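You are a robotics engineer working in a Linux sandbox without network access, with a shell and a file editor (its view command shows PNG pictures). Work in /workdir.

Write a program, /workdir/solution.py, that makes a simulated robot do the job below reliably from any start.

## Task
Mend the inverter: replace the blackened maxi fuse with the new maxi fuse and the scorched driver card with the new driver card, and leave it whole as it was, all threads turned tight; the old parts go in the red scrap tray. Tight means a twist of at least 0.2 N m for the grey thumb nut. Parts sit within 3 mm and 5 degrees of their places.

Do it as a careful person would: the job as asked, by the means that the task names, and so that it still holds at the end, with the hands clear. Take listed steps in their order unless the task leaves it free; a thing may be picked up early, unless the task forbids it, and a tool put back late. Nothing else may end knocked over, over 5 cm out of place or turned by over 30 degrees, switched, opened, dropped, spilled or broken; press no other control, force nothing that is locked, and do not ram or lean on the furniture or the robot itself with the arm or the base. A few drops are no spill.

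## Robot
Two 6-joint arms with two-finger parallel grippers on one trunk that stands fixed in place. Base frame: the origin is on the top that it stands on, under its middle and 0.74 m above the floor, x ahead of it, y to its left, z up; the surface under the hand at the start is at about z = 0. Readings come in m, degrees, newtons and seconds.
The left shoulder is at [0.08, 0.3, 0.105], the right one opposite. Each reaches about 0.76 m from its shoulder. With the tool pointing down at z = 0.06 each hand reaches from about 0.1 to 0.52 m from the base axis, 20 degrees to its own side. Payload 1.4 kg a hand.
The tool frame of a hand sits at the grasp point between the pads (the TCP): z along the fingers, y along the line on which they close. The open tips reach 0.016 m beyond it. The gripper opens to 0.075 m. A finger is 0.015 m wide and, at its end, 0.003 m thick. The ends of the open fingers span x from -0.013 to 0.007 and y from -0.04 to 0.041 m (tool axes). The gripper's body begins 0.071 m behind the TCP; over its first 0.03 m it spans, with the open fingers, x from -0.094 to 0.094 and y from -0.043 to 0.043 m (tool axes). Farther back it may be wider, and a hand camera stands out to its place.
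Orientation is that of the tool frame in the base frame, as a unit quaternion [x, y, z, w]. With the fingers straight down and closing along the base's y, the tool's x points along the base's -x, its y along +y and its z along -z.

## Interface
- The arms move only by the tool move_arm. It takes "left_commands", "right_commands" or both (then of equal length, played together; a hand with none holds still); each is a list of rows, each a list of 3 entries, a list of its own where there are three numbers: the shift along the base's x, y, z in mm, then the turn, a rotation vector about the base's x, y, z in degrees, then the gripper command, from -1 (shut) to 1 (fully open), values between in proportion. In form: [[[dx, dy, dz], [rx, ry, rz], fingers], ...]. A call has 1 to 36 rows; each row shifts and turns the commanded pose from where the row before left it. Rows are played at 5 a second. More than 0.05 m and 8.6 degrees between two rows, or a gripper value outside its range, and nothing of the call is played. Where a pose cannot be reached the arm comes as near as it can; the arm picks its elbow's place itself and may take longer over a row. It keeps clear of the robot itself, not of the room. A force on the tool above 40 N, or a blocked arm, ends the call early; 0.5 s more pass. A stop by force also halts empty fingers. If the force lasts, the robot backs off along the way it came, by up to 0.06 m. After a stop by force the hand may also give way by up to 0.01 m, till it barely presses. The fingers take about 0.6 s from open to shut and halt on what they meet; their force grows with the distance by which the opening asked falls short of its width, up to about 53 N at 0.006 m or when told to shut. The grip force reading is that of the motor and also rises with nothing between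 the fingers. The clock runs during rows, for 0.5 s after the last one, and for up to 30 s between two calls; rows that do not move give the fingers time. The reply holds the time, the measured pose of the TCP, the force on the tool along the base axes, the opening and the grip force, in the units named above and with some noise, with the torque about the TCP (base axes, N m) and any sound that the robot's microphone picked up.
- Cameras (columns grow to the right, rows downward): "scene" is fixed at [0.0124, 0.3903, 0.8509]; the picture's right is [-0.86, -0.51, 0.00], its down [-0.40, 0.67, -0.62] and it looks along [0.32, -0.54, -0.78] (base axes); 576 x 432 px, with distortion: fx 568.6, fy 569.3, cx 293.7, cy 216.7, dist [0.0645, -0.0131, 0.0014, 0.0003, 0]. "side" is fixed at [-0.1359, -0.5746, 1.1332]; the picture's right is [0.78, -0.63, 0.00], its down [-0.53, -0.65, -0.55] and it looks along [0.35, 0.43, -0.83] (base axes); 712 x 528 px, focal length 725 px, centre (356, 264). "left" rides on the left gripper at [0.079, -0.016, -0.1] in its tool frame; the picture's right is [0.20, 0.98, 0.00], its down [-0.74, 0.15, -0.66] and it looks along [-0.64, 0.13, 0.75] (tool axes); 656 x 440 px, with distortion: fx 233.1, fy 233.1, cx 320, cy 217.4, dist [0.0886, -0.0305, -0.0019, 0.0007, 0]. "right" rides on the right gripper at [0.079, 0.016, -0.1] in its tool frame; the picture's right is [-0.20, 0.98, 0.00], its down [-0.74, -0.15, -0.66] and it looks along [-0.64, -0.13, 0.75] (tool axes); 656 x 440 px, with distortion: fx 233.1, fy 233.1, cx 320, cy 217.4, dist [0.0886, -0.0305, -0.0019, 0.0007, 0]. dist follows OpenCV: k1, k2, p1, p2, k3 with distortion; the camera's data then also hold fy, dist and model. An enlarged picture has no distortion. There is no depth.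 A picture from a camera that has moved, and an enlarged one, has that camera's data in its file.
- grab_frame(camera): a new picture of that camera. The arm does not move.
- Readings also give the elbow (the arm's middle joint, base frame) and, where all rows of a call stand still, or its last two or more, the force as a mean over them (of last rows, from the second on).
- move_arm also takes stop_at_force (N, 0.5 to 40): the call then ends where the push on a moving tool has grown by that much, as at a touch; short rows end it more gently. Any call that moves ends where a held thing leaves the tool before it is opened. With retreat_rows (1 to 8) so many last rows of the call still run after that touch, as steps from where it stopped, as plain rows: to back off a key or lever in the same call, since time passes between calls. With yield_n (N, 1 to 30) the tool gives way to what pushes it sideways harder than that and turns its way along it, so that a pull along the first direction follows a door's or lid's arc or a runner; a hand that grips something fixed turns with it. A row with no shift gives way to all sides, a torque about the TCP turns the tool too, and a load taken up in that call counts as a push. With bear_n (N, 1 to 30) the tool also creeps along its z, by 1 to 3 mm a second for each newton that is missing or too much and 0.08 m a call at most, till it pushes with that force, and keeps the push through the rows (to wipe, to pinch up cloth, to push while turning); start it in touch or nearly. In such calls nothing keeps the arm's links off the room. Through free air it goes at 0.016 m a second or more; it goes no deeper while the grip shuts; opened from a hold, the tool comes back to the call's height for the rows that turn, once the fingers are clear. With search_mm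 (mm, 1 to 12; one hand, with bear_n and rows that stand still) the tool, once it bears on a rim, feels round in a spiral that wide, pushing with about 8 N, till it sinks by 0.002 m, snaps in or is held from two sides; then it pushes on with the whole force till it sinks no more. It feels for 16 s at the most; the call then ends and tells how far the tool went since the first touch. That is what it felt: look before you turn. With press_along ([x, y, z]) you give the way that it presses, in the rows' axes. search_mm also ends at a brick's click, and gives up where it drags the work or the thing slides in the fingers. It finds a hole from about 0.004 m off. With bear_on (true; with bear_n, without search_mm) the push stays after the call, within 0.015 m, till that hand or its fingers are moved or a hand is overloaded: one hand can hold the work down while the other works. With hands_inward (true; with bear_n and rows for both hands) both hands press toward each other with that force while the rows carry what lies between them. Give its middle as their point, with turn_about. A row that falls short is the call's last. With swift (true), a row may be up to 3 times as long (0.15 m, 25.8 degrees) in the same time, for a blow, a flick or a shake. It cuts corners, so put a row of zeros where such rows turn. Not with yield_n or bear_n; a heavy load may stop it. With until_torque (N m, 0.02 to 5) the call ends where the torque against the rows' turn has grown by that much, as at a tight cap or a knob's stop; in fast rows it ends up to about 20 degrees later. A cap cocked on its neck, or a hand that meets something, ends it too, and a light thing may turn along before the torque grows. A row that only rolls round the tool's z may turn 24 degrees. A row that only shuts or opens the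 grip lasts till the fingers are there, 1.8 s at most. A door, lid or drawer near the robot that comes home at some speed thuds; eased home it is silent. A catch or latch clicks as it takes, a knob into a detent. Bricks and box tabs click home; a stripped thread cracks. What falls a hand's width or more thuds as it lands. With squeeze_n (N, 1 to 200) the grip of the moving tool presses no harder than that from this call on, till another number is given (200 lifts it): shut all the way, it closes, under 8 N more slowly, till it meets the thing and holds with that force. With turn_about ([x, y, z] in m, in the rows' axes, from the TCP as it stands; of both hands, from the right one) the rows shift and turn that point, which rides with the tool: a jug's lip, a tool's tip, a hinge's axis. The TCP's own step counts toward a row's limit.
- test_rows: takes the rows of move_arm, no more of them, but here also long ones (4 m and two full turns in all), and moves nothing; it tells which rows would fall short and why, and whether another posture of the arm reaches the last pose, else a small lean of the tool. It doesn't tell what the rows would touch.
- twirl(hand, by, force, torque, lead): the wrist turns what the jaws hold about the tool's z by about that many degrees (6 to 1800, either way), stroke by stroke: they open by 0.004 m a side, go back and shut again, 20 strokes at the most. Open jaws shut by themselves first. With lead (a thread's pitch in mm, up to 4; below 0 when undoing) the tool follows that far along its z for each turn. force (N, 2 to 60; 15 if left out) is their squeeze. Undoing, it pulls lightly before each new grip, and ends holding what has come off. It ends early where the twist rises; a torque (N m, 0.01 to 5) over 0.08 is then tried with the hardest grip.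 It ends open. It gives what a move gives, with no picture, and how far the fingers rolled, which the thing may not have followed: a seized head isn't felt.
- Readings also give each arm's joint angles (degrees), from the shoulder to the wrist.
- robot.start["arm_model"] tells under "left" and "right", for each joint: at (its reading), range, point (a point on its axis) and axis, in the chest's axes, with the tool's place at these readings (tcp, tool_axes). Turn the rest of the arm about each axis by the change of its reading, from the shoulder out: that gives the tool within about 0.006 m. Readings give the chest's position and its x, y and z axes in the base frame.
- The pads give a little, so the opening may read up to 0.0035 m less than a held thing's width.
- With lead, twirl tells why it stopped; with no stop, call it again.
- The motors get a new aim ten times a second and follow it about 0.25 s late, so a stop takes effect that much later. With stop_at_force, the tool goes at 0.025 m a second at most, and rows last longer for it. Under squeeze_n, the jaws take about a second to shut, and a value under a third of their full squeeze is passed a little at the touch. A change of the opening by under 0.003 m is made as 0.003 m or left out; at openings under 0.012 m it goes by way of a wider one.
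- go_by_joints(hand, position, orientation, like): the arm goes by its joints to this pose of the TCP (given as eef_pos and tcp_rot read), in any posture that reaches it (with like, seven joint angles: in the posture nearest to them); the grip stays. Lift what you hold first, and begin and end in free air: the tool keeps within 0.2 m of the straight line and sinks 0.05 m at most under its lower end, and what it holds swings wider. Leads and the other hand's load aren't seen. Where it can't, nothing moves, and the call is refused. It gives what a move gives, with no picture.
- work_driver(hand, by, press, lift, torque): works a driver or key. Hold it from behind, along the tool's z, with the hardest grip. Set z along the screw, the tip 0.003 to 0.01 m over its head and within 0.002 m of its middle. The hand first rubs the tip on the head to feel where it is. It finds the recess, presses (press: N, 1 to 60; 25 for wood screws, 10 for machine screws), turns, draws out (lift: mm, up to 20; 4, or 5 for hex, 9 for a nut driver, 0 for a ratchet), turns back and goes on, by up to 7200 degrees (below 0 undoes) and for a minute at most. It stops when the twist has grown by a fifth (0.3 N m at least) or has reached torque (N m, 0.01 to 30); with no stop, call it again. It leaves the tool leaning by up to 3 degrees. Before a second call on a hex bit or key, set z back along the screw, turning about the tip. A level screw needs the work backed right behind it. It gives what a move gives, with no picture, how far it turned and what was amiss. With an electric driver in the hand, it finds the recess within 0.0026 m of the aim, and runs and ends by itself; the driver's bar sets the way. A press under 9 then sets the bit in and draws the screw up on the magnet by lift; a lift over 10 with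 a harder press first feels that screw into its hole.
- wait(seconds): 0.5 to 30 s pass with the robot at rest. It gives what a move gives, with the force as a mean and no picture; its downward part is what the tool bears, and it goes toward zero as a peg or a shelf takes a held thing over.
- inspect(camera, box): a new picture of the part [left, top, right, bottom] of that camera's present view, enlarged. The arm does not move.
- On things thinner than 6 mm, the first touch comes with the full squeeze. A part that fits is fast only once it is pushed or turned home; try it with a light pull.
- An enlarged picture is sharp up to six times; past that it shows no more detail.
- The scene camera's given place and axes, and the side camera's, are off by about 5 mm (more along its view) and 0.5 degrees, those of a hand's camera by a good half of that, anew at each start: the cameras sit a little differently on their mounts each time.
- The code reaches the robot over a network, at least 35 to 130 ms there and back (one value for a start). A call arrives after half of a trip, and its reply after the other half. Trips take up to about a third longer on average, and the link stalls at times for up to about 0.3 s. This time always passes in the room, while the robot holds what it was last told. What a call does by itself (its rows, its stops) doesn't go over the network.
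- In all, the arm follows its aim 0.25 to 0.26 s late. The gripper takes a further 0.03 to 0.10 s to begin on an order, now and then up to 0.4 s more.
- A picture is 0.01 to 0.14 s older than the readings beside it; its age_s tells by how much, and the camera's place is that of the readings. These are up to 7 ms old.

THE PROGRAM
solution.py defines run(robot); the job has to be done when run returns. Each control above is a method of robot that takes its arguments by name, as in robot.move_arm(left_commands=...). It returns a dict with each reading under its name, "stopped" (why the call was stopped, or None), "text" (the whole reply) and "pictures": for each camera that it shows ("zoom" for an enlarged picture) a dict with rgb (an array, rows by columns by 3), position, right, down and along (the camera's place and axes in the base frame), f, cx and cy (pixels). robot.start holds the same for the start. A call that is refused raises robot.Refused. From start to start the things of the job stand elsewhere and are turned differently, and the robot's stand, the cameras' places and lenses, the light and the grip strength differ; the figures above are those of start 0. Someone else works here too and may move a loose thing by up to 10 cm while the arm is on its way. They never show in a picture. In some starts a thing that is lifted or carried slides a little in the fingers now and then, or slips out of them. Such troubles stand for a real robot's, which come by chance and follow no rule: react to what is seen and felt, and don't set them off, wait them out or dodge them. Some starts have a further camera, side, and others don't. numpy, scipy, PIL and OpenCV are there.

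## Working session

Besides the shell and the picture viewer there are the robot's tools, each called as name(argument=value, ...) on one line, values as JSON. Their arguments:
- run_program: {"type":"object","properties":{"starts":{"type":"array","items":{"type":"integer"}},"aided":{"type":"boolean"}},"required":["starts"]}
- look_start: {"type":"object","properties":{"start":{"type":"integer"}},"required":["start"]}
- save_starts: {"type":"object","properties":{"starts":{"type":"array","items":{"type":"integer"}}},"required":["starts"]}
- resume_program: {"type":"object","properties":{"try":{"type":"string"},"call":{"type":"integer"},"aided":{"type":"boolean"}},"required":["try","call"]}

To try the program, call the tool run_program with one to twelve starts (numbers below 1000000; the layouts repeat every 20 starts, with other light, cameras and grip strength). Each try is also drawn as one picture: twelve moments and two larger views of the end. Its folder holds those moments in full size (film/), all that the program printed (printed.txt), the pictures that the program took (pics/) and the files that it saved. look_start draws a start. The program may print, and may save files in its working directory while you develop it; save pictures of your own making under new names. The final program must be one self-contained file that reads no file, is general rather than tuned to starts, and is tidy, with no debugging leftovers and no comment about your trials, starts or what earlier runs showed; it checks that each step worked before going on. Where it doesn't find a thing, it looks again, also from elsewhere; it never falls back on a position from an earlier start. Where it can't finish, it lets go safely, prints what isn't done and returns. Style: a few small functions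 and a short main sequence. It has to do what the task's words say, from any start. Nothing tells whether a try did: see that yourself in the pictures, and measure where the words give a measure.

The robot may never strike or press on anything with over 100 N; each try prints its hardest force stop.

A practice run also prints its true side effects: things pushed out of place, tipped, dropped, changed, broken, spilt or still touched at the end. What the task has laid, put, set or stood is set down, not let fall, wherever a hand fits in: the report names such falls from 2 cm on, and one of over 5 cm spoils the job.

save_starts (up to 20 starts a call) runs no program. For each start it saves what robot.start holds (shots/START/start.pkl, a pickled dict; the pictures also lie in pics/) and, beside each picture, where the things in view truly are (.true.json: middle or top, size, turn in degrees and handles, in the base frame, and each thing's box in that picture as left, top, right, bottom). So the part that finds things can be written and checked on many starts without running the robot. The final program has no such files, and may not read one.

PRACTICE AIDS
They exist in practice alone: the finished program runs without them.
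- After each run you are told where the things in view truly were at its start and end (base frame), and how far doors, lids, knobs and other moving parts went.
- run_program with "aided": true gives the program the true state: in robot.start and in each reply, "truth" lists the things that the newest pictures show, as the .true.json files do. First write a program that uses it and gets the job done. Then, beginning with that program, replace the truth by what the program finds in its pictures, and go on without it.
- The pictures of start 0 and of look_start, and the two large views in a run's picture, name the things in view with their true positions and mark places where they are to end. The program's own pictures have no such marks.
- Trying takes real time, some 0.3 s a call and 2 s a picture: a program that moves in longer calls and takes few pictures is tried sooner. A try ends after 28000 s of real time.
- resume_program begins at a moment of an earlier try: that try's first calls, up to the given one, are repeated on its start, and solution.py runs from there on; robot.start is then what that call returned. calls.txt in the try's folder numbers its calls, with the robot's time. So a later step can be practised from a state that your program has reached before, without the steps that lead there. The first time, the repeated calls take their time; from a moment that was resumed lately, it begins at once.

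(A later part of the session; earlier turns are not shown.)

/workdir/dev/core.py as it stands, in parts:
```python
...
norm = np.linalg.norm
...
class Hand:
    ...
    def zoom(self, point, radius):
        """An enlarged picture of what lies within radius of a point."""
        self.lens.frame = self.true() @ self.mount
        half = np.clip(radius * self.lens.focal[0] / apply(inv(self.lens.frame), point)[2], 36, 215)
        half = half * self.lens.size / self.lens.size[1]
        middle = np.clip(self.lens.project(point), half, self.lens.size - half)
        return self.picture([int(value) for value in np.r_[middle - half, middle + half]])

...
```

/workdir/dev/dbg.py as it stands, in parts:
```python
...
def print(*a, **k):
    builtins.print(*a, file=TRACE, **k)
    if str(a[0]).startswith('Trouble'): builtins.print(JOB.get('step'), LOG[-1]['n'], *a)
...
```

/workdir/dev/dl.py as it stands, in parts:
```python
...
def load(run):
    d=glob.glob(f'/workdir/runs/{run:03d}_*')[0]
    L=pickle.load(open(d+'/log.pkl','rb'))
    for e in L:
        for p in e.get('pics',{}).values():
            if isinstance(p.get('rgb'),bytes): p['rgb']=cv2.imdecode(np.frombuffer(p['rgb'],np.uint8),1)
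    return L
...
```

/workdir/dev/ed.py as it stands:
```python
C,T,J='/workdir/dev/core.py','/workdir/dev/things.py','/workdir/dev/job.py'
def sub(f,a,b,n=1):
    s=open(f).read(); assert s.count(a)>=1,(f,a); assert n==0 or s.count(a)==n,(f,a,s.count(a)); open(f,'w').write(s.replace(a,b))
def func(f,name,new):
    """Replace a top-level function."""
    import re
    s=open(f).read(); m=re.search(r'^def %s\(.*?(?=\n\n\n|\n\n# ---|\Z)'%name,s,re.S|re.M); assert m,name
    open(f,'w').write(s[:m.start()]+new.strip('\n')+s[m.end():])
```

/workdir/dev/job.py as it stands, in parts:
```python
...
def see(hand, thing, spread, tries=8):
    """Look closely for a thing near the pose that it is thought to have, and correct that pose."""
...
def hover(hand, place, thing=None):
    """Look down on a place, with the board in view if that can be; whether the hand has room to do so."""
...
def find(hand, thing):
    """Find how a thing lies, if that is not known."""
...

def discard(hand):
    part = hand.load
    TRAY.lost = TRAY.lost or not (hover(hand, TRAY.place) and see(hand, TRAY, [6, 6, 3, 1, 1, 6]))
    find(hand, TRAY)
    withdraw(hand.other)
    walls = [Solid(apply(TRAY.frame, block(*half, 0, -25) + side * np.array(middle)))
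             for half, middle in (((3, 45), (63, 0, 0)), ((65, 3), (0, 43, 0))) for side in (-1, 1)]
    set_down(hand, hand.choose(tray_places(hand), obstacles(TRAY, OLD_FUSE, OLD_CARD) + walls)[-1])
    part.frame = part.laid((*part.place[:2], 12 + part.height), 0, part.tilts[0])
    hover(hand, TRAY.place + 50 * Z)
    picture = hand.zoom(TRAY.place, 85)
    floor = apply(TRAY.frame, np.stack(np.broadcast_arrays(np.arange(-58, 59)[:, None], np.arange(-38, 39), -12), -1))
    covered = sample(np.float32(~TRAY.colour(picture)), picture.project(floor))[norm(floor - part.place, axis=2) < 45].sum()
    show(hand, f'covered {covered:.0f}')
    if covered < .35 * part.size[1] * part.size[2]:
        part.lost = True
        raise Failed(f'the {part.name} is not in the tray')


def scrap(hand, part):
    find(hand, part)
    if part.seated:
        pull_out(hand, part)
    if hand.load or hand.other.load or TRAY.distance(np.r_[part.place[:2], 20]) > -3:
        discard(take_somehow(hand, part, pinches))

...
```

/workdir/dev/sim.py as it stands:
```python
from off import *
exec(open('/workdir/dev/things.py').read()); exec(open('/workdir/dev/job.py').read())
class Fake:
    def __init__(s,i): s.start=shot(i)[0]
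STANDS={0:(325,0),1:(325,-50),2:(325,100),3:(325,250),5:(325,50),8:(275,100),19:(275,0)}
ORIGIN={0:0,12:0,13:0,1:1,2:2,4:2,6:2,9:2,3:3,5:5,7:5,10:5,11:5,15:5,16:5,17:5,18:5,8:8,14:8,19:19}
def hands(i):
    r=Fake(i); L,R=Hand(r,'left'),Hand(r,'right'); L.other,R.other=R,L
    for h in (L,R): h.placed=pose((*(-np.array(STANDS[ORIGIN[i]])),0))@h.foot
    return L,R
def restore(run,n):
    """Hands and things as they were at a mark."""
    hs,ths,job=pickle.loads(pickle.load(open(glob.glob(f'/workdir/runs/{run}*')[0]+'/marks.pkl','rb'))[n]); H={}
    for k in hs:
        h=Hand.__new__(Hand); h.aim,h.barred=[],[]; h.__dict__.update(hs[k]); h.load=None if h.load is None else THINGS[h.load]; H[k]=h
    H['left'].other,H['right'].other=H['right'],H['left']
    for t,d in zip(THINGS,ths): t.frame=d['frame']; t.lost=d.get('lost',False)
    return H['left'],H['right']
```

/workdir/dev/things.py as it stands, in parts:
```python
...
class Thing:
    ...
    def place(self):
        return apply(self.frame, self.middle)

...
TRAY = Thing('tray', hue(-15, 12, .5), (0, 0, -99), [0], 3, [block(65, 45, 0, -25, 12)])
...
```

```bash
cd /workdir && export PYTHONPATH=$PYTHONPATH:/workdir/dev; cat > /tmp/moves.py <<'E'
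from sim import *
np.set_printoptions(precision=0,suppress=True,linewidth=200)
for run in sys.argv[1:]:
  for d in sorted(glob.glob(f'/workdir/runs/{run}_*')):
    L=pickle.load(open(d+'/log.pkl','rb')); M=pickle.load(open(d+'/marks.pkl','rb')); o=pickle.loads(M[max(M)])[2].get('origin',np.zeros(3))
    steps=sorted((n,pickle.loads(b)[2]['step']) for n,b in M.items()); last={}; touched={}; out=[]
    for i,e in enumerate(L):
        tips=[h['true'][:3,3] for h in L[min(i+1,len(L)-1)]['hands'].values()]
        for name,(c,n) in last.items():
            if any(norm(t-c)<(70 if 'cover' in name or 'guard' in name else 40) for t in tips) and any(e.get(k+'_finger_force',0)>10 for k in('left','right')): touched[name]=True
        for t in e.get('truth') or []:
            c=1000*np.array(t.get('centre',t.get('top')))-o; name=t['name']
            if name in last and norm(c-last[name][0])>15 and not touched.get(name) and abs(c-last[name][0])[2]<10:
                s=max([s for n,s in steps if n<e['n']],default=0); out.append(f"s{s} {e['n']} {name[-12:]} {last[name][0]}->{c}")
            last[name]=(c,e['n']); touched[name]=False
    if out: print(d[14:],' | '.join(out))
E
python3 /tmp/moves.py 029 030 033 034 035 037 | cut -c1-250
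```

```text
029_start40 s0 1 ey thumb nut [-51.  86.  88.]->[51. 86. 88.] | s0 1 ey thumb nut [51. 86. 88.]->[-52. -86.  88.] | s0 1 ey thumb nut [-52. -86.  88.]->[ 51. -86.  88.] | s0 2 ey thumb nut [ 51. -86.  88.]->[-51.  86.  88.] | s0 2 ey thumb nut [-51. 
029_start41 s0 1 ey thumb nut [-51.  86.  88.]->[51. 86. 88.] | s0 1 ey thumb nut [51. 86. 88.]->[-52. -86.  88.] | s0 1 ey thumb nut [-52. -86.  88.]->[ 51. -86.  88.] | s0 2 ey thumb nut [ 51. -86.  88.]->[-51.  86.  88.] | s0 2 ey thumb nut [-51. 
029_start42 s0 1 ey thumb nut [-51.  86.  88.]->[51. 86. 88.] | s0 1 ey thumb nut [51. 86. 88.]->[-52. -86.  88.] | s0 1 ey thumb nut [-52. -86.  88.]->[ 51. -86.  88.] | s0 2 ey thumb nut [ 51. -86.  88.]->[-51.  86.  88.] | s0 2 ey thumb nut [-51. 
029_start43 s0 1 ey thumb nut [-52.  87.  88.]->[51. 87. 88.] | s0 1 ey thumb nut [51. 87. 88.]->[-52. -86.  88.] | s0 1 ey thumb nut [-52. -86.  88.]->[ 51. -86.  88.] | s0 2 ey thumb nut [ 51. -86.  88.]->[-52.  87.  88.] | s0 2 ey thumb nut [-52. 
029_start44 s0 1 ey thumb nut [274. 186.  88.]->[376. 186.  88.] | s0 1 ey thumb nut [376. 186.  88.]->[273.  14.  88.] | s0 1 ey thumb nut [273.  14.  88.]->[376.  14.  88.] | s0 2 ey thumb nut [376.  14.  88.]->[274. 186.  88.] | s0 2 ey thumb nut 
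029_start48 s0 1 ey thumb nut [-51.  86.  88.]->[51. 86. 88.] | s0 1 ey thumb nut [51. 86. 88.]->[-52. -86.  88.] | s0 1 ey thumb nut [-52. -86.  88.]->[ 51. -86.  88.] | s0 2 ey thumb nut [ 51. -86.  88.]->[-51.  86.  88.] | s0 2 ey thumb nut [-51. 
029_start49 s0 1 ey thumb nut [-51.  86.  88.]->[51. 86. 88.] | s0 1 ey thumb nut [51. 86. 88.]->[-52. -86.  88.] | s0 1 ey thumb nut [-52. -86.  88.]->[ 51. -86.  88.] | s0 2 ey thumb nut [ 51. -86.  88.]->[-51.  86.  88.] | s0 2 ey thumb nut [-51. 
029_start50 s0 1 ey thumb nut [-52.  86.  88.]->[51. 86. 88.] | s0 1 ey thumb nut [51. 86. 88.]->[-52. -86.  88.] | s0 1 ey thumb nut [-52. -86.  88.]->[ 51. -86.  88.] | s0 2 ey thumb nut [ 51. -86.  88.]->[-52.  86.  88.] | s0 2 ey thumb nut [-52. 
030_start40 s0 1 ey thumb nut [-51.  86.  88.]->[51. 86. 88.] | s0 1 ey thumb nut [51. 86. 88.]->[-52. -86.  88.] | s0 1 ey thumb nut [-52. -86.  88.]->[ 51. -86.  88.] | s0 2 ey thumb nut [ 51. -86.  88.]->[-51.  86.  88.] | s0 2 ey thumb nut [-51. 
030_start41 s0 1 ey thumb nut [-51.  86.  88.]->[51. 86. 88.] | s0 1 ey thumb nut [51. 86. 88.]->[-52. -86.  88.] | s0 1 ey thumb nut [-52. -86.  88.]->[ 51. -86.  88.] | s0 2 ey thumb nut [ 51. -86.  88.]->[-51.  86.  88.] | s0 2 ey thumb nut [-51. 
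030_start44 s0 1 ey thumb nut [-51.  86.  88.]->[51. 86. 88.] | s0 1 ey thumb nut [51. 86. 88.]->[-52. -86.  88.] | s0 1 ey thumb nut [-52. -86.  88.]->[ 51. -86.  88.] | s0 2 ey thumb nut [ 51. -86.  88.]->[-51.  86.  88.] | s0 2 ey thumb nut [-51. 
030_start45 s0 1 ey thumb nut [-51.  86.  88.]->[51. 86. 88.] | s0 1 ey thumb nut [51. 86. 88.]->[-52. -86.  88.] | s0 1 ey thumb nut [-52. -86.  88.]->[ 51. -86.  88.] | s0 2 ey thumb nut [ 51. -86.  88.]->[-51.  86.  88.] | s0 2 ey thumb nut [-51. 
030_start46 s0 1 ey thumb nut [-51.  86.  88.]->[51. 86. 88.] | s0 1 ey thumb nut [51. 86. 88.]->[-52. -86.  88.] | s0 1 ey thumb nut [-52. -86.  88.]->[ 51. -86.  88.] | s0 2 ey thumb nut [ 51. -86.  88.]->[-51.  86.  88.] | s0 2 ey thumb nut [-51. 
030_start47 s0 1 ey thumb nut [-51.  86.  88.]->[51. 86. 88.] | s0 1 ey thumb nut [51. 86. 88.]->[-52. -86.  88.] | s0 1 ey thumb nut [-52. -86.  88.]->[ 51. -86.  88.] | s0 2 ey thumb nut [ 51. -86.  88.]->[-51.  86.  88.] | s0 2 ey thumb nut [-51. 
030_start51 s0 1 ey thumb nut [-51.  86.  88.]->[51. 86. 88.] | s0 1 ey thumb nut [51. 86. 88.]->[-51. -86.  88.] | s0 1 ey thumb nut [-51. -86.  88.]->[ 51. -86.  88.] | s0 2 ey thumb nut [ 51. -86.  88.]->[-51.  86.  88.] | s0 2 ey thumb nut [-51. 
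030_start52 s0 1 ey thumb nut [-51.  86.  88.]->[51. 86. 88.] | s0 1 ey thumb nut [51. 86. 88.]->[-52. -86.  88.] | s0 1 ey thumb nut [-52. -86.  88.]->[ 51. -86.  88.] | s0 2 ey thumb nut [ 51. -86.  88.]->[-51.  86.  88.] | s0 2 ey thumb nut [-51. 
030_start53 s0 1 ey thumb nut [-51.  86.  88.]->[51. 86. 88.] | s0 1 ey thumb nut [51. 86. 88.]->[-52. -86.  88.] | s0 1 ey thumb nut [-52. -86.  88.]->[ 51. -86.  88.] | s0 2 ey thumb nut [ 51. -86.  88.]->[-51.  86.  88.] | s0 2 ey thumb nut [-51. 
030_start54 s0 1 ey thumb nut [-51.  86.  88.]->[51. 86. 88.] | s0 1 ey thumb nut [51. 86. 88.]->[-52. -86.  88.] | s0 1 ey thumb nut [-52. -86.  88.]->[ 51. -86.  88.] | s0 2 ey thumb nut [ 51. -86.  88.]->[-51.  86.  88.] | s0 2 ey thumb nut [-51. 
030_start55 s0 1 ey thumb nut [-51.  86.  88.]->[51. 86. 88.] | s0 1 ey thumb nut [51. 86. 88.]->[-52. -86.  88.] | s0 1 ey thumb nut [-52. -86.  88.]->[ 51. -86.  88.] | s0 2 ey thumb nut [ 51. -86.  88.]->[-51.  86.  88.] | s0 2 ey thumb nut [-51. 
030_start56 s0 1 ey thumb nut [-51.  86.  88.]->[51. 86. 88.] | s0 1 ey thumb nut [51. 86. 88.]->[-52. -86.  88.] | s0 1 ey thumb nut [-52. -86.  88.]->[ 51. -86.  88.] | s0 2 ey thumb nut [ 51. -86.  88.]->[-51.  86.  88.] | s0 2 ey thumb nut [-51. 
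033_start41 s0 1 ey thumb nut [-51.  86.  88.]->[51. 86. 88.] | s0 1 ey thumb nut [51. 86. 88.]->[-52. -86.  88.] | s0 1 ey thumb nut [-52. -86.  88.]->[ 51. -86.  88.] | s0 2 ey thumb nut [ 51. -86.  88.]->[-51.  86.  88.] | s0 2 ey thumb nut [-51. 
033_start45 s0 1 ey thumb nut [-51.  86.  88.]->[51. 86. 88.] | s0 1 ey thumb nut [51. 86. 88.]->[-52. -86.  88.] | s0 1 ey thumb nut [-52. -86.  88.]->[ 51. -86.  88.] | s0 2 ey thumb nut [ 51. -86.  88.]->[-51.  86.  88.] | s0 2 ey thumb nut [-51. 
033_start47 s0 1 ey thumb nut [-51.  86.  88.]->[51. 86. 88.] | s0 1 ey thumb nut [51. 86. 88.]->[-52. -86.  88.] | s0 1 ey thumb nut [-52. -86.  88.]->[ 51. -86.  88.] | s0 2 ey thumb nut [ 51. -86.  88.]->[-51.  86.  88.] | s0 2 ey thumb nut [-51. 
033_start54 s0 1 ey thumb nut [-51.  86.  88.]->[51. 86. 88.] | s0 1 ey thumb nut [51. 86. 88.]->[-52. -86.  88.] | s0 1 ey thumb nut [-52. -86.  88.]->[ 51. -86.  88.] | s0 2 ey thumb nut [ 51. -86.  88.]->[-51.  86.  88.] | s0 2 ey thumb nut [-51. 
033_start56 s0 1 ey thumb nut [-51.  86.  88.]->[51. 86. 88.] | s0 1 ey thumb nut [51. 86. 88.]->[-52. -86.  88.] | s0 1 ey thumb nut [-52. -86.  88.]->[ 51. -86.  88.] | s0 2 ey thumb nut [ 51. -86.  88.]->[-51.  86.  88.] | s0 2 ey thumb nut [-51. 
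033_start57 s0 1 ey thumb nut [-51.  86.  88.]->[51. 86. 88.] | s0 1 ey thumb nut [51. 86. 88.]->[-52. -86.  88.] | s0 1 ey thumb nut [-52. -86.  88.]->[ 51. -86.  88.] | s0 2 ey thumb nut [ 51. -86.  88.]->[-51.  86.  88.] | s0 2 ey thumb nut [-51. 
033_start58 s0 1 ey thumb nut [-51.  86.  88.]->[51. 86. 88.] | s0 1 ey thumb nut [51. 86. 88.]->[-52. -86.  88.] | s0 1 ey thumb nut [-52. -86.  88.]->[ 51. -86.  88.] | s0 2 ey thumb nut [ 51. -86.  88.]->[-51.  86.  88.] | s0 2 ey thumb nut [-51. 
033_start59 s0 1 ey thumb nut [-51.  86.  88.]->[51. 86. 88.] | s0 1 ey thumb nut [51. 86. 88.]->[-52. -86.  88.] | s0 1 ey thumb nut [-52. -86.  88.]->[ 51. -86.  88.] | s0 2 ey thumb nut [ 51. -86.  88.]->[-51.  86.  88.] | s0 2 ey thumb nut [-51. 
033_start60 s0 1 ey thumb nut [-51.  86.  88.]->[51. 86. 88.] | s0 1 ey thumb nut [51. 86. 88.]->[-52. -86.  88.] | s0 1 ey thumb nut [-52. -86.  88.]->[ 51. -86.  88.] | s0 2 ey thumb nut [ 51. -86.  88.]->[-51.  86.  88.] | s0 2 ey thumb nut [-51. 
033_start62 s0 1 ey thumb nut [-51.  86.  88.]->[51. 86. 88.] | s0 1 ey thumb nut [51. 86. 88.]->[-52. -86.  88.] | s0 1 ey thumb nut [-52. -86.  88.]->[ 51. -86.  88.] | s0 2 ey thumb nut [ 51. -86.  88.]->[-51.  86.  88.] | s0 2 ey thumb nut [-51. 
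033_start63 s0 1 ey thumb nut [-52.  87.  88.]->[51. 87. 88.] | s0 1 ey thumb nut [51. 87. 88.]->[-52. -86.  88.] | s0 1 ey thumb nut [-52. -86.  88.]->[ 51. -86.  88.] | s0 2 ey thumb nut [ 51. -86.  88.]->[-52.  87.  88.] | s0 2 ey thumb nut [-52. 
033_start64 s0 1 ey thumb nut [-51.  86.  88.]->[51. 86. 88.] | s0 1 ey thumb nut [51. 86. 88.]->[-52. -86.  88.] | s0 1 ey thumb nut [-52. -86.  88.]->[ 51. -86.  88.] | s0 2 ey thumb nut [ 51. -86.  88.]->[-51.  86.  88.] | s0 2 ey thumb nut [-51. 
034_start0 s0 1 ey thumb nut [-51.  86.  88.]->[51. 86. 88.] | s0 1 ey thumb nut [51. 86. 88.]->[-52. -86.  88.] | s0 1 ey thumb nut [-52. -86.  88.]->[ 51. -86.  88.] | s0 2 ey thumb nut [ 51. -86.  88.]->[-51.  86.  88.] | s0 2 ey thumb nut [-51.  
034_start1 s0 1 ey thumb nut [-51.  86.  88.]->[51. 86. 88.] | s0 1 ey thumb nut [51. 86. 88.]->[-52. -86.  88.] | s0 1 ey thumb nut [-52. -86.  88.]->[ 51. -86.  88.] | s0 2 ey thumb nut [ 51. -86.  88.]->[-51.  86.  88.] | s0 2 ey thumb nut [-51.  
034_start12 s0 1 ey thumb nut [-51.  86.  88.]->[51. 86. 88.] | s0 1 ey thumb nut [51. 86. 88.]->[-52. -86.  88.] | s0 1 ey thumb nut [-52. -86.  88.]->[ 51. -86.  88.] | s0 2 ey thumb nut [ 51. -86.  88.]->[-51.  86.  88.] | s0 2 ey thumb nut [-51. 
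034_start14 s0 1 ey thumb nut [-51.  86.  88.]->[51. 86. 88.] | s0 1 ey thumb nut [51. 86. 88.]->[-52. -86.  88.] | s0 1 ey thumb nut [-52. -86.  88.]->[ 51. -86.  88.] | s0 2 ey thumb nut [ 51. -86.  88.]->[-51.  86.  88.] | s0 2 ey thumb nut [-51. 
034_start17 s0 1 ey thumb nut [-51.  86.  88.]->[51. 86. 88.] | s0 1 ey thumb nut [51. 86. 88.]->[-52. -86.  88.] | s0 1 ey thumb nut [-52. -86.  88.]->[ 51. -86.  88.] | s0 2 ey thumb nut [ 51. -86.  88.]->[-51.  86.  88.] | s0 2 ey thumb nut [-51. 
034_start19 s0 1 ey thumb nut [-51.  86.  88.]->[51. 86. 88.] | s0 1 ey thumb nut [51. 86. 88.]->[-52. -86.  88.] | s0 1 ey thumb nut [-52. -86.  88.]->[ 51. -86.  88.] | s0 2 ey thumb nut [ 51. -86.  88.]->[-51.  86.  88.] | s0 2 ey thumb nut [-51. 
034_start2 s0 1 ey thumb nut [-51.  86.  88.]->[51. 86. 88.] | s0 1 ey thumb nut [51. 86. 88.]->[-52. -86.  88.] | s0 1 ey thumb nut [-52. -86.  88.]->[ 51. -86.  88.] | s0 2 ey thumb nut [ 51. -86.  88.]->[-51.  86.  88.] | s0 2 ey thumb nut [-51.  
034_start3 s0 1 ey thumb nut [-52.  86.  88.]->[51. 87. 88.] | s0 1 ey thumb nut [51. 87. 88.]->[-52. -86.  88.] | s0 1 ey thumb nut [-52. -86.  88.]->[ 51. -86.  88.] | s0 2 ey thumb nut [ 51. -86.  88.]->[-52.  86.  88.] | s0 2 ey thumb nut [-52.  
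034_start4 s0 1 ey thumb nut [-51.  86.  88.]->[51. 86. 88.] | s0 1 ey thumb nut [51. 86. 88.]->[-52. -86.  88.] | s0 1 ey thumb nut [-52. -86.  88.]->[ 51. -86.  88.] | s0 2 ey thumb nut [ 51. -86.  88.]->[-51.  86.  88.] | s0 2 ey thumb nut [-51.  
034_start5 s0 1 ey thumb nut [-51.  86.  88.]->[51. 86. 88.] | s0 1 ey thumb nut [51. 86. 88.]->[-52. -86.  88.] | s0 1 ey thumb nut [-52. -86.  88.]->[ 51. -86.  88.] | s0 2 ey thumb nut [ 51. -86.  88.]->[-51.  86.  88.] | s0 2 ey thumb nut [-51.  
034_start7 s0 1 ey thumb nut [-51.  86.  88.]->[51. 86. 88.] | s0 1 ey thumb nut [51. 86. 88.]->[-52. -86.  88.] | s0 1 ey thumb nut [-52. -86.  88.]->[ 51. -86.  88.] | s0 2 ey thumb nut [ 51. -86.  88.]->[-51.  86.  88.] | s0 2 ey thumb nut [-51.  
034_start8 s0 1 ey thumb nut [-51.  86.  88.]->[51. 86. 88.] | s0 1 ey thumb nut [51. 86. 88.]->[-52. -86.  88.] | s0 1 ey thumb nut [-52. -86.  88.]->[ 51. -86.  88.] | s0 2 ey thumb nut [ 51. -86.  88.]->[-51.  86.  88.] | s0 2 ey thumb nut [-51.  
035_start0 s0 1 ey thumb nut [-51.  86.  88.]->[51. 86. 88.] | s0 1 ey thumb nut [51. 86. 88.]->[-52. -86.  88.] | s0 1 ey thumb nut [-52. -86.  88.]->[ 51. -86.  88.] | s0 2 ey thumb nut [ 51. -86.  88.]->[-51.  86.  88.] | s0 2 ey thumb nut [-51.  
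035_start1 s0 1 ey thumb nut [-51.  86.  88.]->[51. 86. 88.] | s0 1 ey thumb nut [51. 86. 88.]->[-52. -86.  88.] | s0 1 ey thumb nut [-52. -86.  88.]->[ 51. -86.  88.] | s0 2 ey thumb nut [ 51. -86.  88.]->[-51.  86.  88.] | s0 2 ey thumb nut [-51.  
035_start12 s0 1 ey thumb nut [-51.  86.  88.]->[51. 86. 88.] | s0 1 ey thumb nut [51. 86. 88.]->[-52. -86.  88.] | s0 1 ey thumb nut [-52. -86.  88.]->[ 51. -86.  88.] | s0 2 ey thumb nut [ 51. -86.  88.]->[-51.  86.  88.] | s0 2 ey thumb nut [-51. 
035_start14 s0 1 ey thumb nut [-51.  86.  88.]->[51. 86. 88.] | s0 1 ey thumb nut [51. 86. 88.]->[-52. -86.  88.] | s0 1 ey thumb nut [-52. -86.  88.]->[ 51. -86.  88.] | s0 2 ey thumb nut [ 51. -86.  88.]->[-51.  86.  88.] | s0 2 ey thumb nut [-51. 
035_start17 s0 1 ey thumb nut [-51.  86.  88.]->[51. 86. 88.] | s0 1 ey thumb nut [51. 86. 88.]->[-52. -86.  88.] | s0 1 ey thumb nut [-52. -86.  88.]->[ 51. -86.  88.] | s0 2 ey thumb nut [ 51. -86.  88.]->[-51.  86.  88.] | s0 2 ey thumb nut [-51. 
035_start19 s0 1 ey thumb nut [-51.  86.  88.]->[51. 86. 88.] | s0 1 ey thumb nut [51. 86. 88.]->[-52. -86.  88.] | s0 1 ey thumb nut [-52. -86.  88.]->[ 51. -86.  88.] | s0 2 ey thumb nut [ 51. -86.  88.]->[-51.  86.  88.] | s0 2 ey thumb nut [-51. 
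035_start2 s0 1 ey thumb nut [-51.  86.  88.]->[51. 86. 88.] | s0 1 ey thumb nut [51. 86. 88.]->[-52. -86.  88.] | s0 1 ey thumb nut [-52. -86.  88.]->[ 51. -86.  88.] | s0 2 ey thumb nut [ 51. -86.  88.]->[-51.  86.  88.] | s0 2 ey thumb nut [-51.  
035_start3 s0 1 ey thumb nut [-52.  86.  88.]->[51. 87. 88.] | s0 1 ey thumb nut [51. 87. 88.]->[-52. -86.  88.] | s0 1 ey thumb nut [-52. -86.  88.]->[ 51. -86.  88.] | s0 2 ey thumb nut [ 51. -86.  88.]->[-52.  86.  88.] | s0 2 ey thumb nut [-52.  
035_start4 s0 1 ey thumb nut [-51.  86.  88.]->[51. 86. 88.] | s0 1 ey thumb nut [51. 86. 88.]->[-52. -86.  88.] | s0 1 ey thumb nut [-52. -86.  88.]->[ 51. -86.  88.] | s0 2 ey thumb nut [ 51. -86.  88.]->[-51.  86.  88.] | s0 2 ey thumb nut [-51.  
035_start5 s0 1 ey thumb nut [-51.  86.  88.]->[51. 86. 88.] | s0 1 ey thumb nut [51. 86. 88.]->[-52. -86.  88.] | s0 1 ey thumb nut [-52. -86.  88.]->[ 51. -86.  88.] | s0 2 ey thumb nut [ 51. -86.  88.]->[-51.  86.  88.] | s0 2 ey thumb nut [-51.  
035_start7 s0 1 ey thumb nut [-51.  86.  88.]->[51. 86. 88.] | s0 1 ey thumb nut [51. 86. 88.]->[-52. -86.  88.] | s0 1 ey thumb nut [-52. -86.  88.]->[ 51. -86.  88.] | s0 2 ey thumb nut [ 51. -86.  88.]->[-51.  86.  88.] | s0 2 ey thumb nut [-51.  
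035_start8 s0 1 ey thumb nut [-51.  86.  88.]->[51. 86. 88.] | s0 1 ey thumb nut [51. 86. 88.]->[-52. -86.  88.] | s0 1 ey thumb nut [-52. -86.  88.]->[ 51. -86.  88.] | s0 2 ey thumb nut [ 51. -86.  88.]->[-51.  86.  88.] | s0 2 ey thumb nut [-51.  
037_start102 s0 1 ey thumb nut [-51.  86.  88.]->[51. 86. 88.] | s0 1 ey thumb nut [51. 86. 88.]->[-52. -86.  88.] | s0 1 ey thumb nut [-52. -86.  88.]->[ 51. -86.  88.] | s0 2 ey thumb nut [ 51. -86.  88.]->[-51.  86.  88.] | s0 2 ey thumb nut [-51.
037_start103 s0 1 ey thumb nut [-52.  87.  88.]->[51. 87. 88.] | s0 1 ey thumb nut [51. 87. 88.]->[-52. -86.  88.] | s0 1 ey thumb nut [-52. -86.  88.]->[ 51. -86.  88.] | s0 2 ey thumb nut [ 51. -86.  88.]->[-52.  86.  88.] | s0 2 ey thumb nut [-52.
037_start105 s0 1 ey thumb nut [-51.  86.  88.]->[51. 86. 88.] | s0 1 ey thumb nut [51. 86. 88.]->[-52. -86.  88.] | s0 1 ey thumb nut [-52. -86.  88.]->[ 51. -86.  88.] | s0 2 ey thumb nut [ 51. -86.  88.]->[-51.  86.  88.] | s0 2 ey thumb nut [-51.
037_start106 s0 1 ey thumb nut [-51.  86.  88.]->[51. 86. 88.] | s0 1 ey thumb nut [51. 86. 88.]->[-52. -86.  88.] | s0 1 ey thumb nut [-52. -86.  88.]->[ 51. -86.  88.] | s0 2 ey thumb nut [ 51. -86.  88.]->[-51.  86.  88.] | s0 2 ey thumb nut [-51.
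037_start108 s0 1 ey thumb nut [-51.  86.  88.]->[51. 86. 88.] | s0 1 ey thumb nut [51. 86. 88.]->[-52. -86.  88.] | s0 1 ey thumb nut [-52. -86.  88.]->[ 51. -86.  88.] | s0 2 ey thumb nut [ 51. -86.  88.]->[-51.  86.  88.] | s0 2 ey thumb nut [-51.
037_start109 s0 1 ey thumb nut [-51.  86.  88.]->[51. 86. 88.] | s0 1 ey thumb nut [51. 86. 88.]->[-52. -86.  88.] | s0 1 ey thumb nut [-52. -86.  88.]->[ 51. -86.  88.] | s0 2 ey thumb nut [ 51. -86.  88.]->[-51.  86.  88.] | s0 2 ey thumb nut [-51.
037_start112 s0 1 ey thumb nut [-51.  86.  88.]->[51. 86. 88.] | s0 1 ey thumb nut [51. 86. 88.]->[-52. -86.  88.] | s0 1 ey thumb nut [-52. -86.  88.]->[ 51. -86.  88.] | s0 2 ey thumb nut [ 51. -86.  88.]->[-51.  86.  88.] | s0 2 ey thumb nut [-51.
037_start113 s0 1 ey thumb nut [-51.  86.  88.]->[51. 86. 88.] | s0 1 ey thumb nut [51. 86. 88.]->[-52. -86.  88.] | s0 1 ey thumb nut [-52. -86.  88.]->[ 51. -86.  88.] | s0 2 ey thumb nut [ 51. -86.  88.]->[-51.  86.  88.] | s0 2 ey thumb nut [-51.
037_start114 s0 1 ey thumb nut [-51.  86.  88.]->[51. 86. 88.] | s0 1 ey thumb nut [51. 86. 88.]->[-52. -86.  88.] | s0 1 ey thumb nut [-52. -86.  88.]->[ 51. -86.  88.] | s0 2 ey thumb nut [ 51. -86.  88.]->[-51.  86.  88.] | s0 2 ey thumb nut [-51.
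037_start115 s0 1 ey thumb nut [-51.  86.  88.]->[51. 86. 88.] | s0 1 ey thumb nut [51. 86. 88.]->[-52. -86.  88.] | s0 1 ey thumb nut [-52. -86.  88.]->[ 51. -86.  88.] | s0 2 ey thumb nut [ 51. -86.  88.]->[-51.  86.  88.] | s0 2 ey thumb nut [-51.
037_start116 s0 1 ey thumb nut [-51.  86.  88.]->[51. 86. 88.] | s0 1 ey thumb nut [51. 86. 88.]->[-52. -86.  88.] | s0 1 ey thumb nut [-52. -86.  88.]->[ 51. -86.  88.] | s0 2 ey thumb nut [ 51. -86.  88.]->[-51.  86.  88.] | s0 2 ey thumb nut [-51.
037_start117 s0 1 ey thumb nut [-51.  86.  88.]->[51. 86. 88.] | s0 1 ey thumb nut [51. 86. 88.]->[-52. -86.  88.] | s0 1 ey thumb nut [-52. -86.  88.]->[ 51. -86.  88.] | s0 2 ey thumb nut [ 51. -86.  88.]->[-51.  86.  88.] | s0 2 ey thumb nut [-51.
```

```bash
cd /workdir && export PYTHONPATH=$PYTHONPATH:/workdir/dev; python3 - <<'E'
from ed import *
sub(J,'''def discard(hand):
    part = hand.load
    TRAY.lost = TRAY.lost or not (hover(hand, TRAY.place) and see(hand, TRAY, [6, 6, 3, 1, 1, 6]))
    find(hand, TRAY)
''','''def over_tray(hand):
    """Hover over the tray; whether it is still in its place."""
    TRAY.lost = TRAY.lost or not (hover(hand, TRAY.place) and see(hand, TRAY, [6, 6, 3, 1, 1, 6]))
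    return not TRAY.lost


def discard(hand):
    part = hand.load
    if not over_tray(hand):
        find(hand, TRAY)
''')
sub(J,'''    hover(hand, TRAY.place + 50 * Z)
    picture = hand.zoom(TRAY.place, 85)
''','''    part.lost = not over_tray(hand)
    picture = hand.zoom(TRAY.place, 85)
''')
sub(J,'''    if covered < .35 * part.size[1] * part.size[2]:''','''    if part.lost or covered < .35 * part.size[1] * part.size[2]:''')
sub(J,'''def scrap(hand, part):
    find(hand, part)
''','''def scrap(hand, part):
    find(hand, TRAY)
    find(hand, part)
''')
E
grep -h "seen tray" runs/03[3457]_*/trace.txt | awk '{print $4}' | sort -n | awk '{a[NR]=$1} END{print NR, a[1],a[2],a[3],a[4],a[5],a[int(NR/10)],a[int(NR/2)]}'; cat dev/r_drop.py | head -20; cat mk.sh
```

```text
112 0.66 0.67 0.68 0.70 0.72 0.77 0.88

def run(robot):
    A = '*'
    with_drops(robot, {
        0: {2: (A, 0), 7: (A, 0), 8: (A, .7), 9: ('r', 0), 14: (A, 0)},
        1: {3: (A, .5), 6: (A, 0), 10: (A, .7), 11: ('r', 0), 15: (A, .5)},
        2: {4: (A, .8), 9: ('l', .3), 10: (A, .5), 12: (A, .4), 16: (A, 0)},
        3: {5: (A, 0), 8: (A, .6), 11: ('l', .3), 12: (A, 0), 17: (A, .9)},
        5: {2: (A, .8), 10: (A, 0), 9: ('r', .7), 13: (A, .3), 14: (A, .6)},
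        8: {3: (A, 0), 8: (A, .8), 11: ('r', .7), 15: (A, 0), 13: (A, 0)},
        19: {4: (A, 0), 7: (A, .7), 8: (A, 0), 9: ('r', .3), 16: (A, .3)},
        4: {5: (A, .6), 6: (A, .8), 10: (A, .9), 11: ('r', .3), 17: (A, 0)},
        7: {2: (A, .4), 7: (A, 0), 9: ('l', 0), 10: (A, .6), 14: (A, 0)},
        12: {3: (A, .9), 6: (A, 0), 8: (A, .5), 11: ('l', 0), 16: (A, 0)},
        14: {4: (A, .5), 9: ('r', 0), 11: ('r', 0), 12: (A, 0), 15: (A, 0)},
        17: {5: (A, .9), 9: ('r', .9), 11: ('l', .7), 12: (A, .9), 17: (A, .3)}})
#!/bin/bash
# usage: mk.sh files... -> solution.py
cd /workdir; : > solution.py
for f in "$@"; do sed '/^if __name__==/,$d' $f >> solution.py; done
```

```bash
cd /workdir && ls && wc -l dev/core.py dev/things.py dev/job.py dev/dbg.py && cat mk.sh && cat dev/final.py && cat dev/r.py
```

```text
dev
final_036.txt
mk.sh
mont.py
pics
runs
shots
solution.py
start0
  739 dev/core.py
  263 dev/things.py
  887 dev/job.py
  114 dev/dbg.py
 2003 total
#!/bin/bash
# usage: mk.sh files... -> solution.py
cd /workdir; : > solution.py
for f in "$@"; do sed '/^if __name__==/,$d' $f >> solution.py; done
"""Build the tidy solution.py from the sources."""
import re
s='\n'.join(open(f'/workdir/dev/{n}.py').read().rstrip('\n') for n in ('core','things','job'))+'\n'
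def sub(a,b):
    global s
    assert s.count(a)==1,a; s=s.replace(a,b)
s=re.sub(r'^ +show\(.*\n','',s,flags=re.M)
sub("        self.cal = np.r_[result.x, abs(result.fun).max()]\n","")
sub('''        self.count, frame, covariance = max(fits, key=lambda entry: entry[0])
        self.surprise = untwist(inv(self.true()) @ frame)
        if self.count > 80:
            self.learn(self.surprise, covariance, slopes)
        return self.count > 80
''','''        count, frame, covariance = max(fits, key=lambda entry: entry[0])
        if count > 80:
            self.learn(untwist(inv(self.true()) @ frame), covariance, slopes)
        return count > 80
''')
s='''"""Mend the inverter: take off its nuts, cover and guard, change the fuse and the driver card, and close it again.

All poses are in the inverter's frame, which each hand finds from the lines painted on the repair board. Things are
found by fitting wire models to the hand cameras' pictures. plan() at the end lists the steps; each of them checks
its own result, and is begun again from how things stand if it fails.
"""
'''+s
assert not re.search(r'\b(show|truth|DEBUG|say)\(',s)
open('/workdir/solution.py','w').write(s)
print(s.count('\n'),'lines; longest',max(map(len,s.split('\n'))),'; over 130:',sum(len(l)>130 for l in s.split('\n')))
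def run(robot): develop(robot)
```

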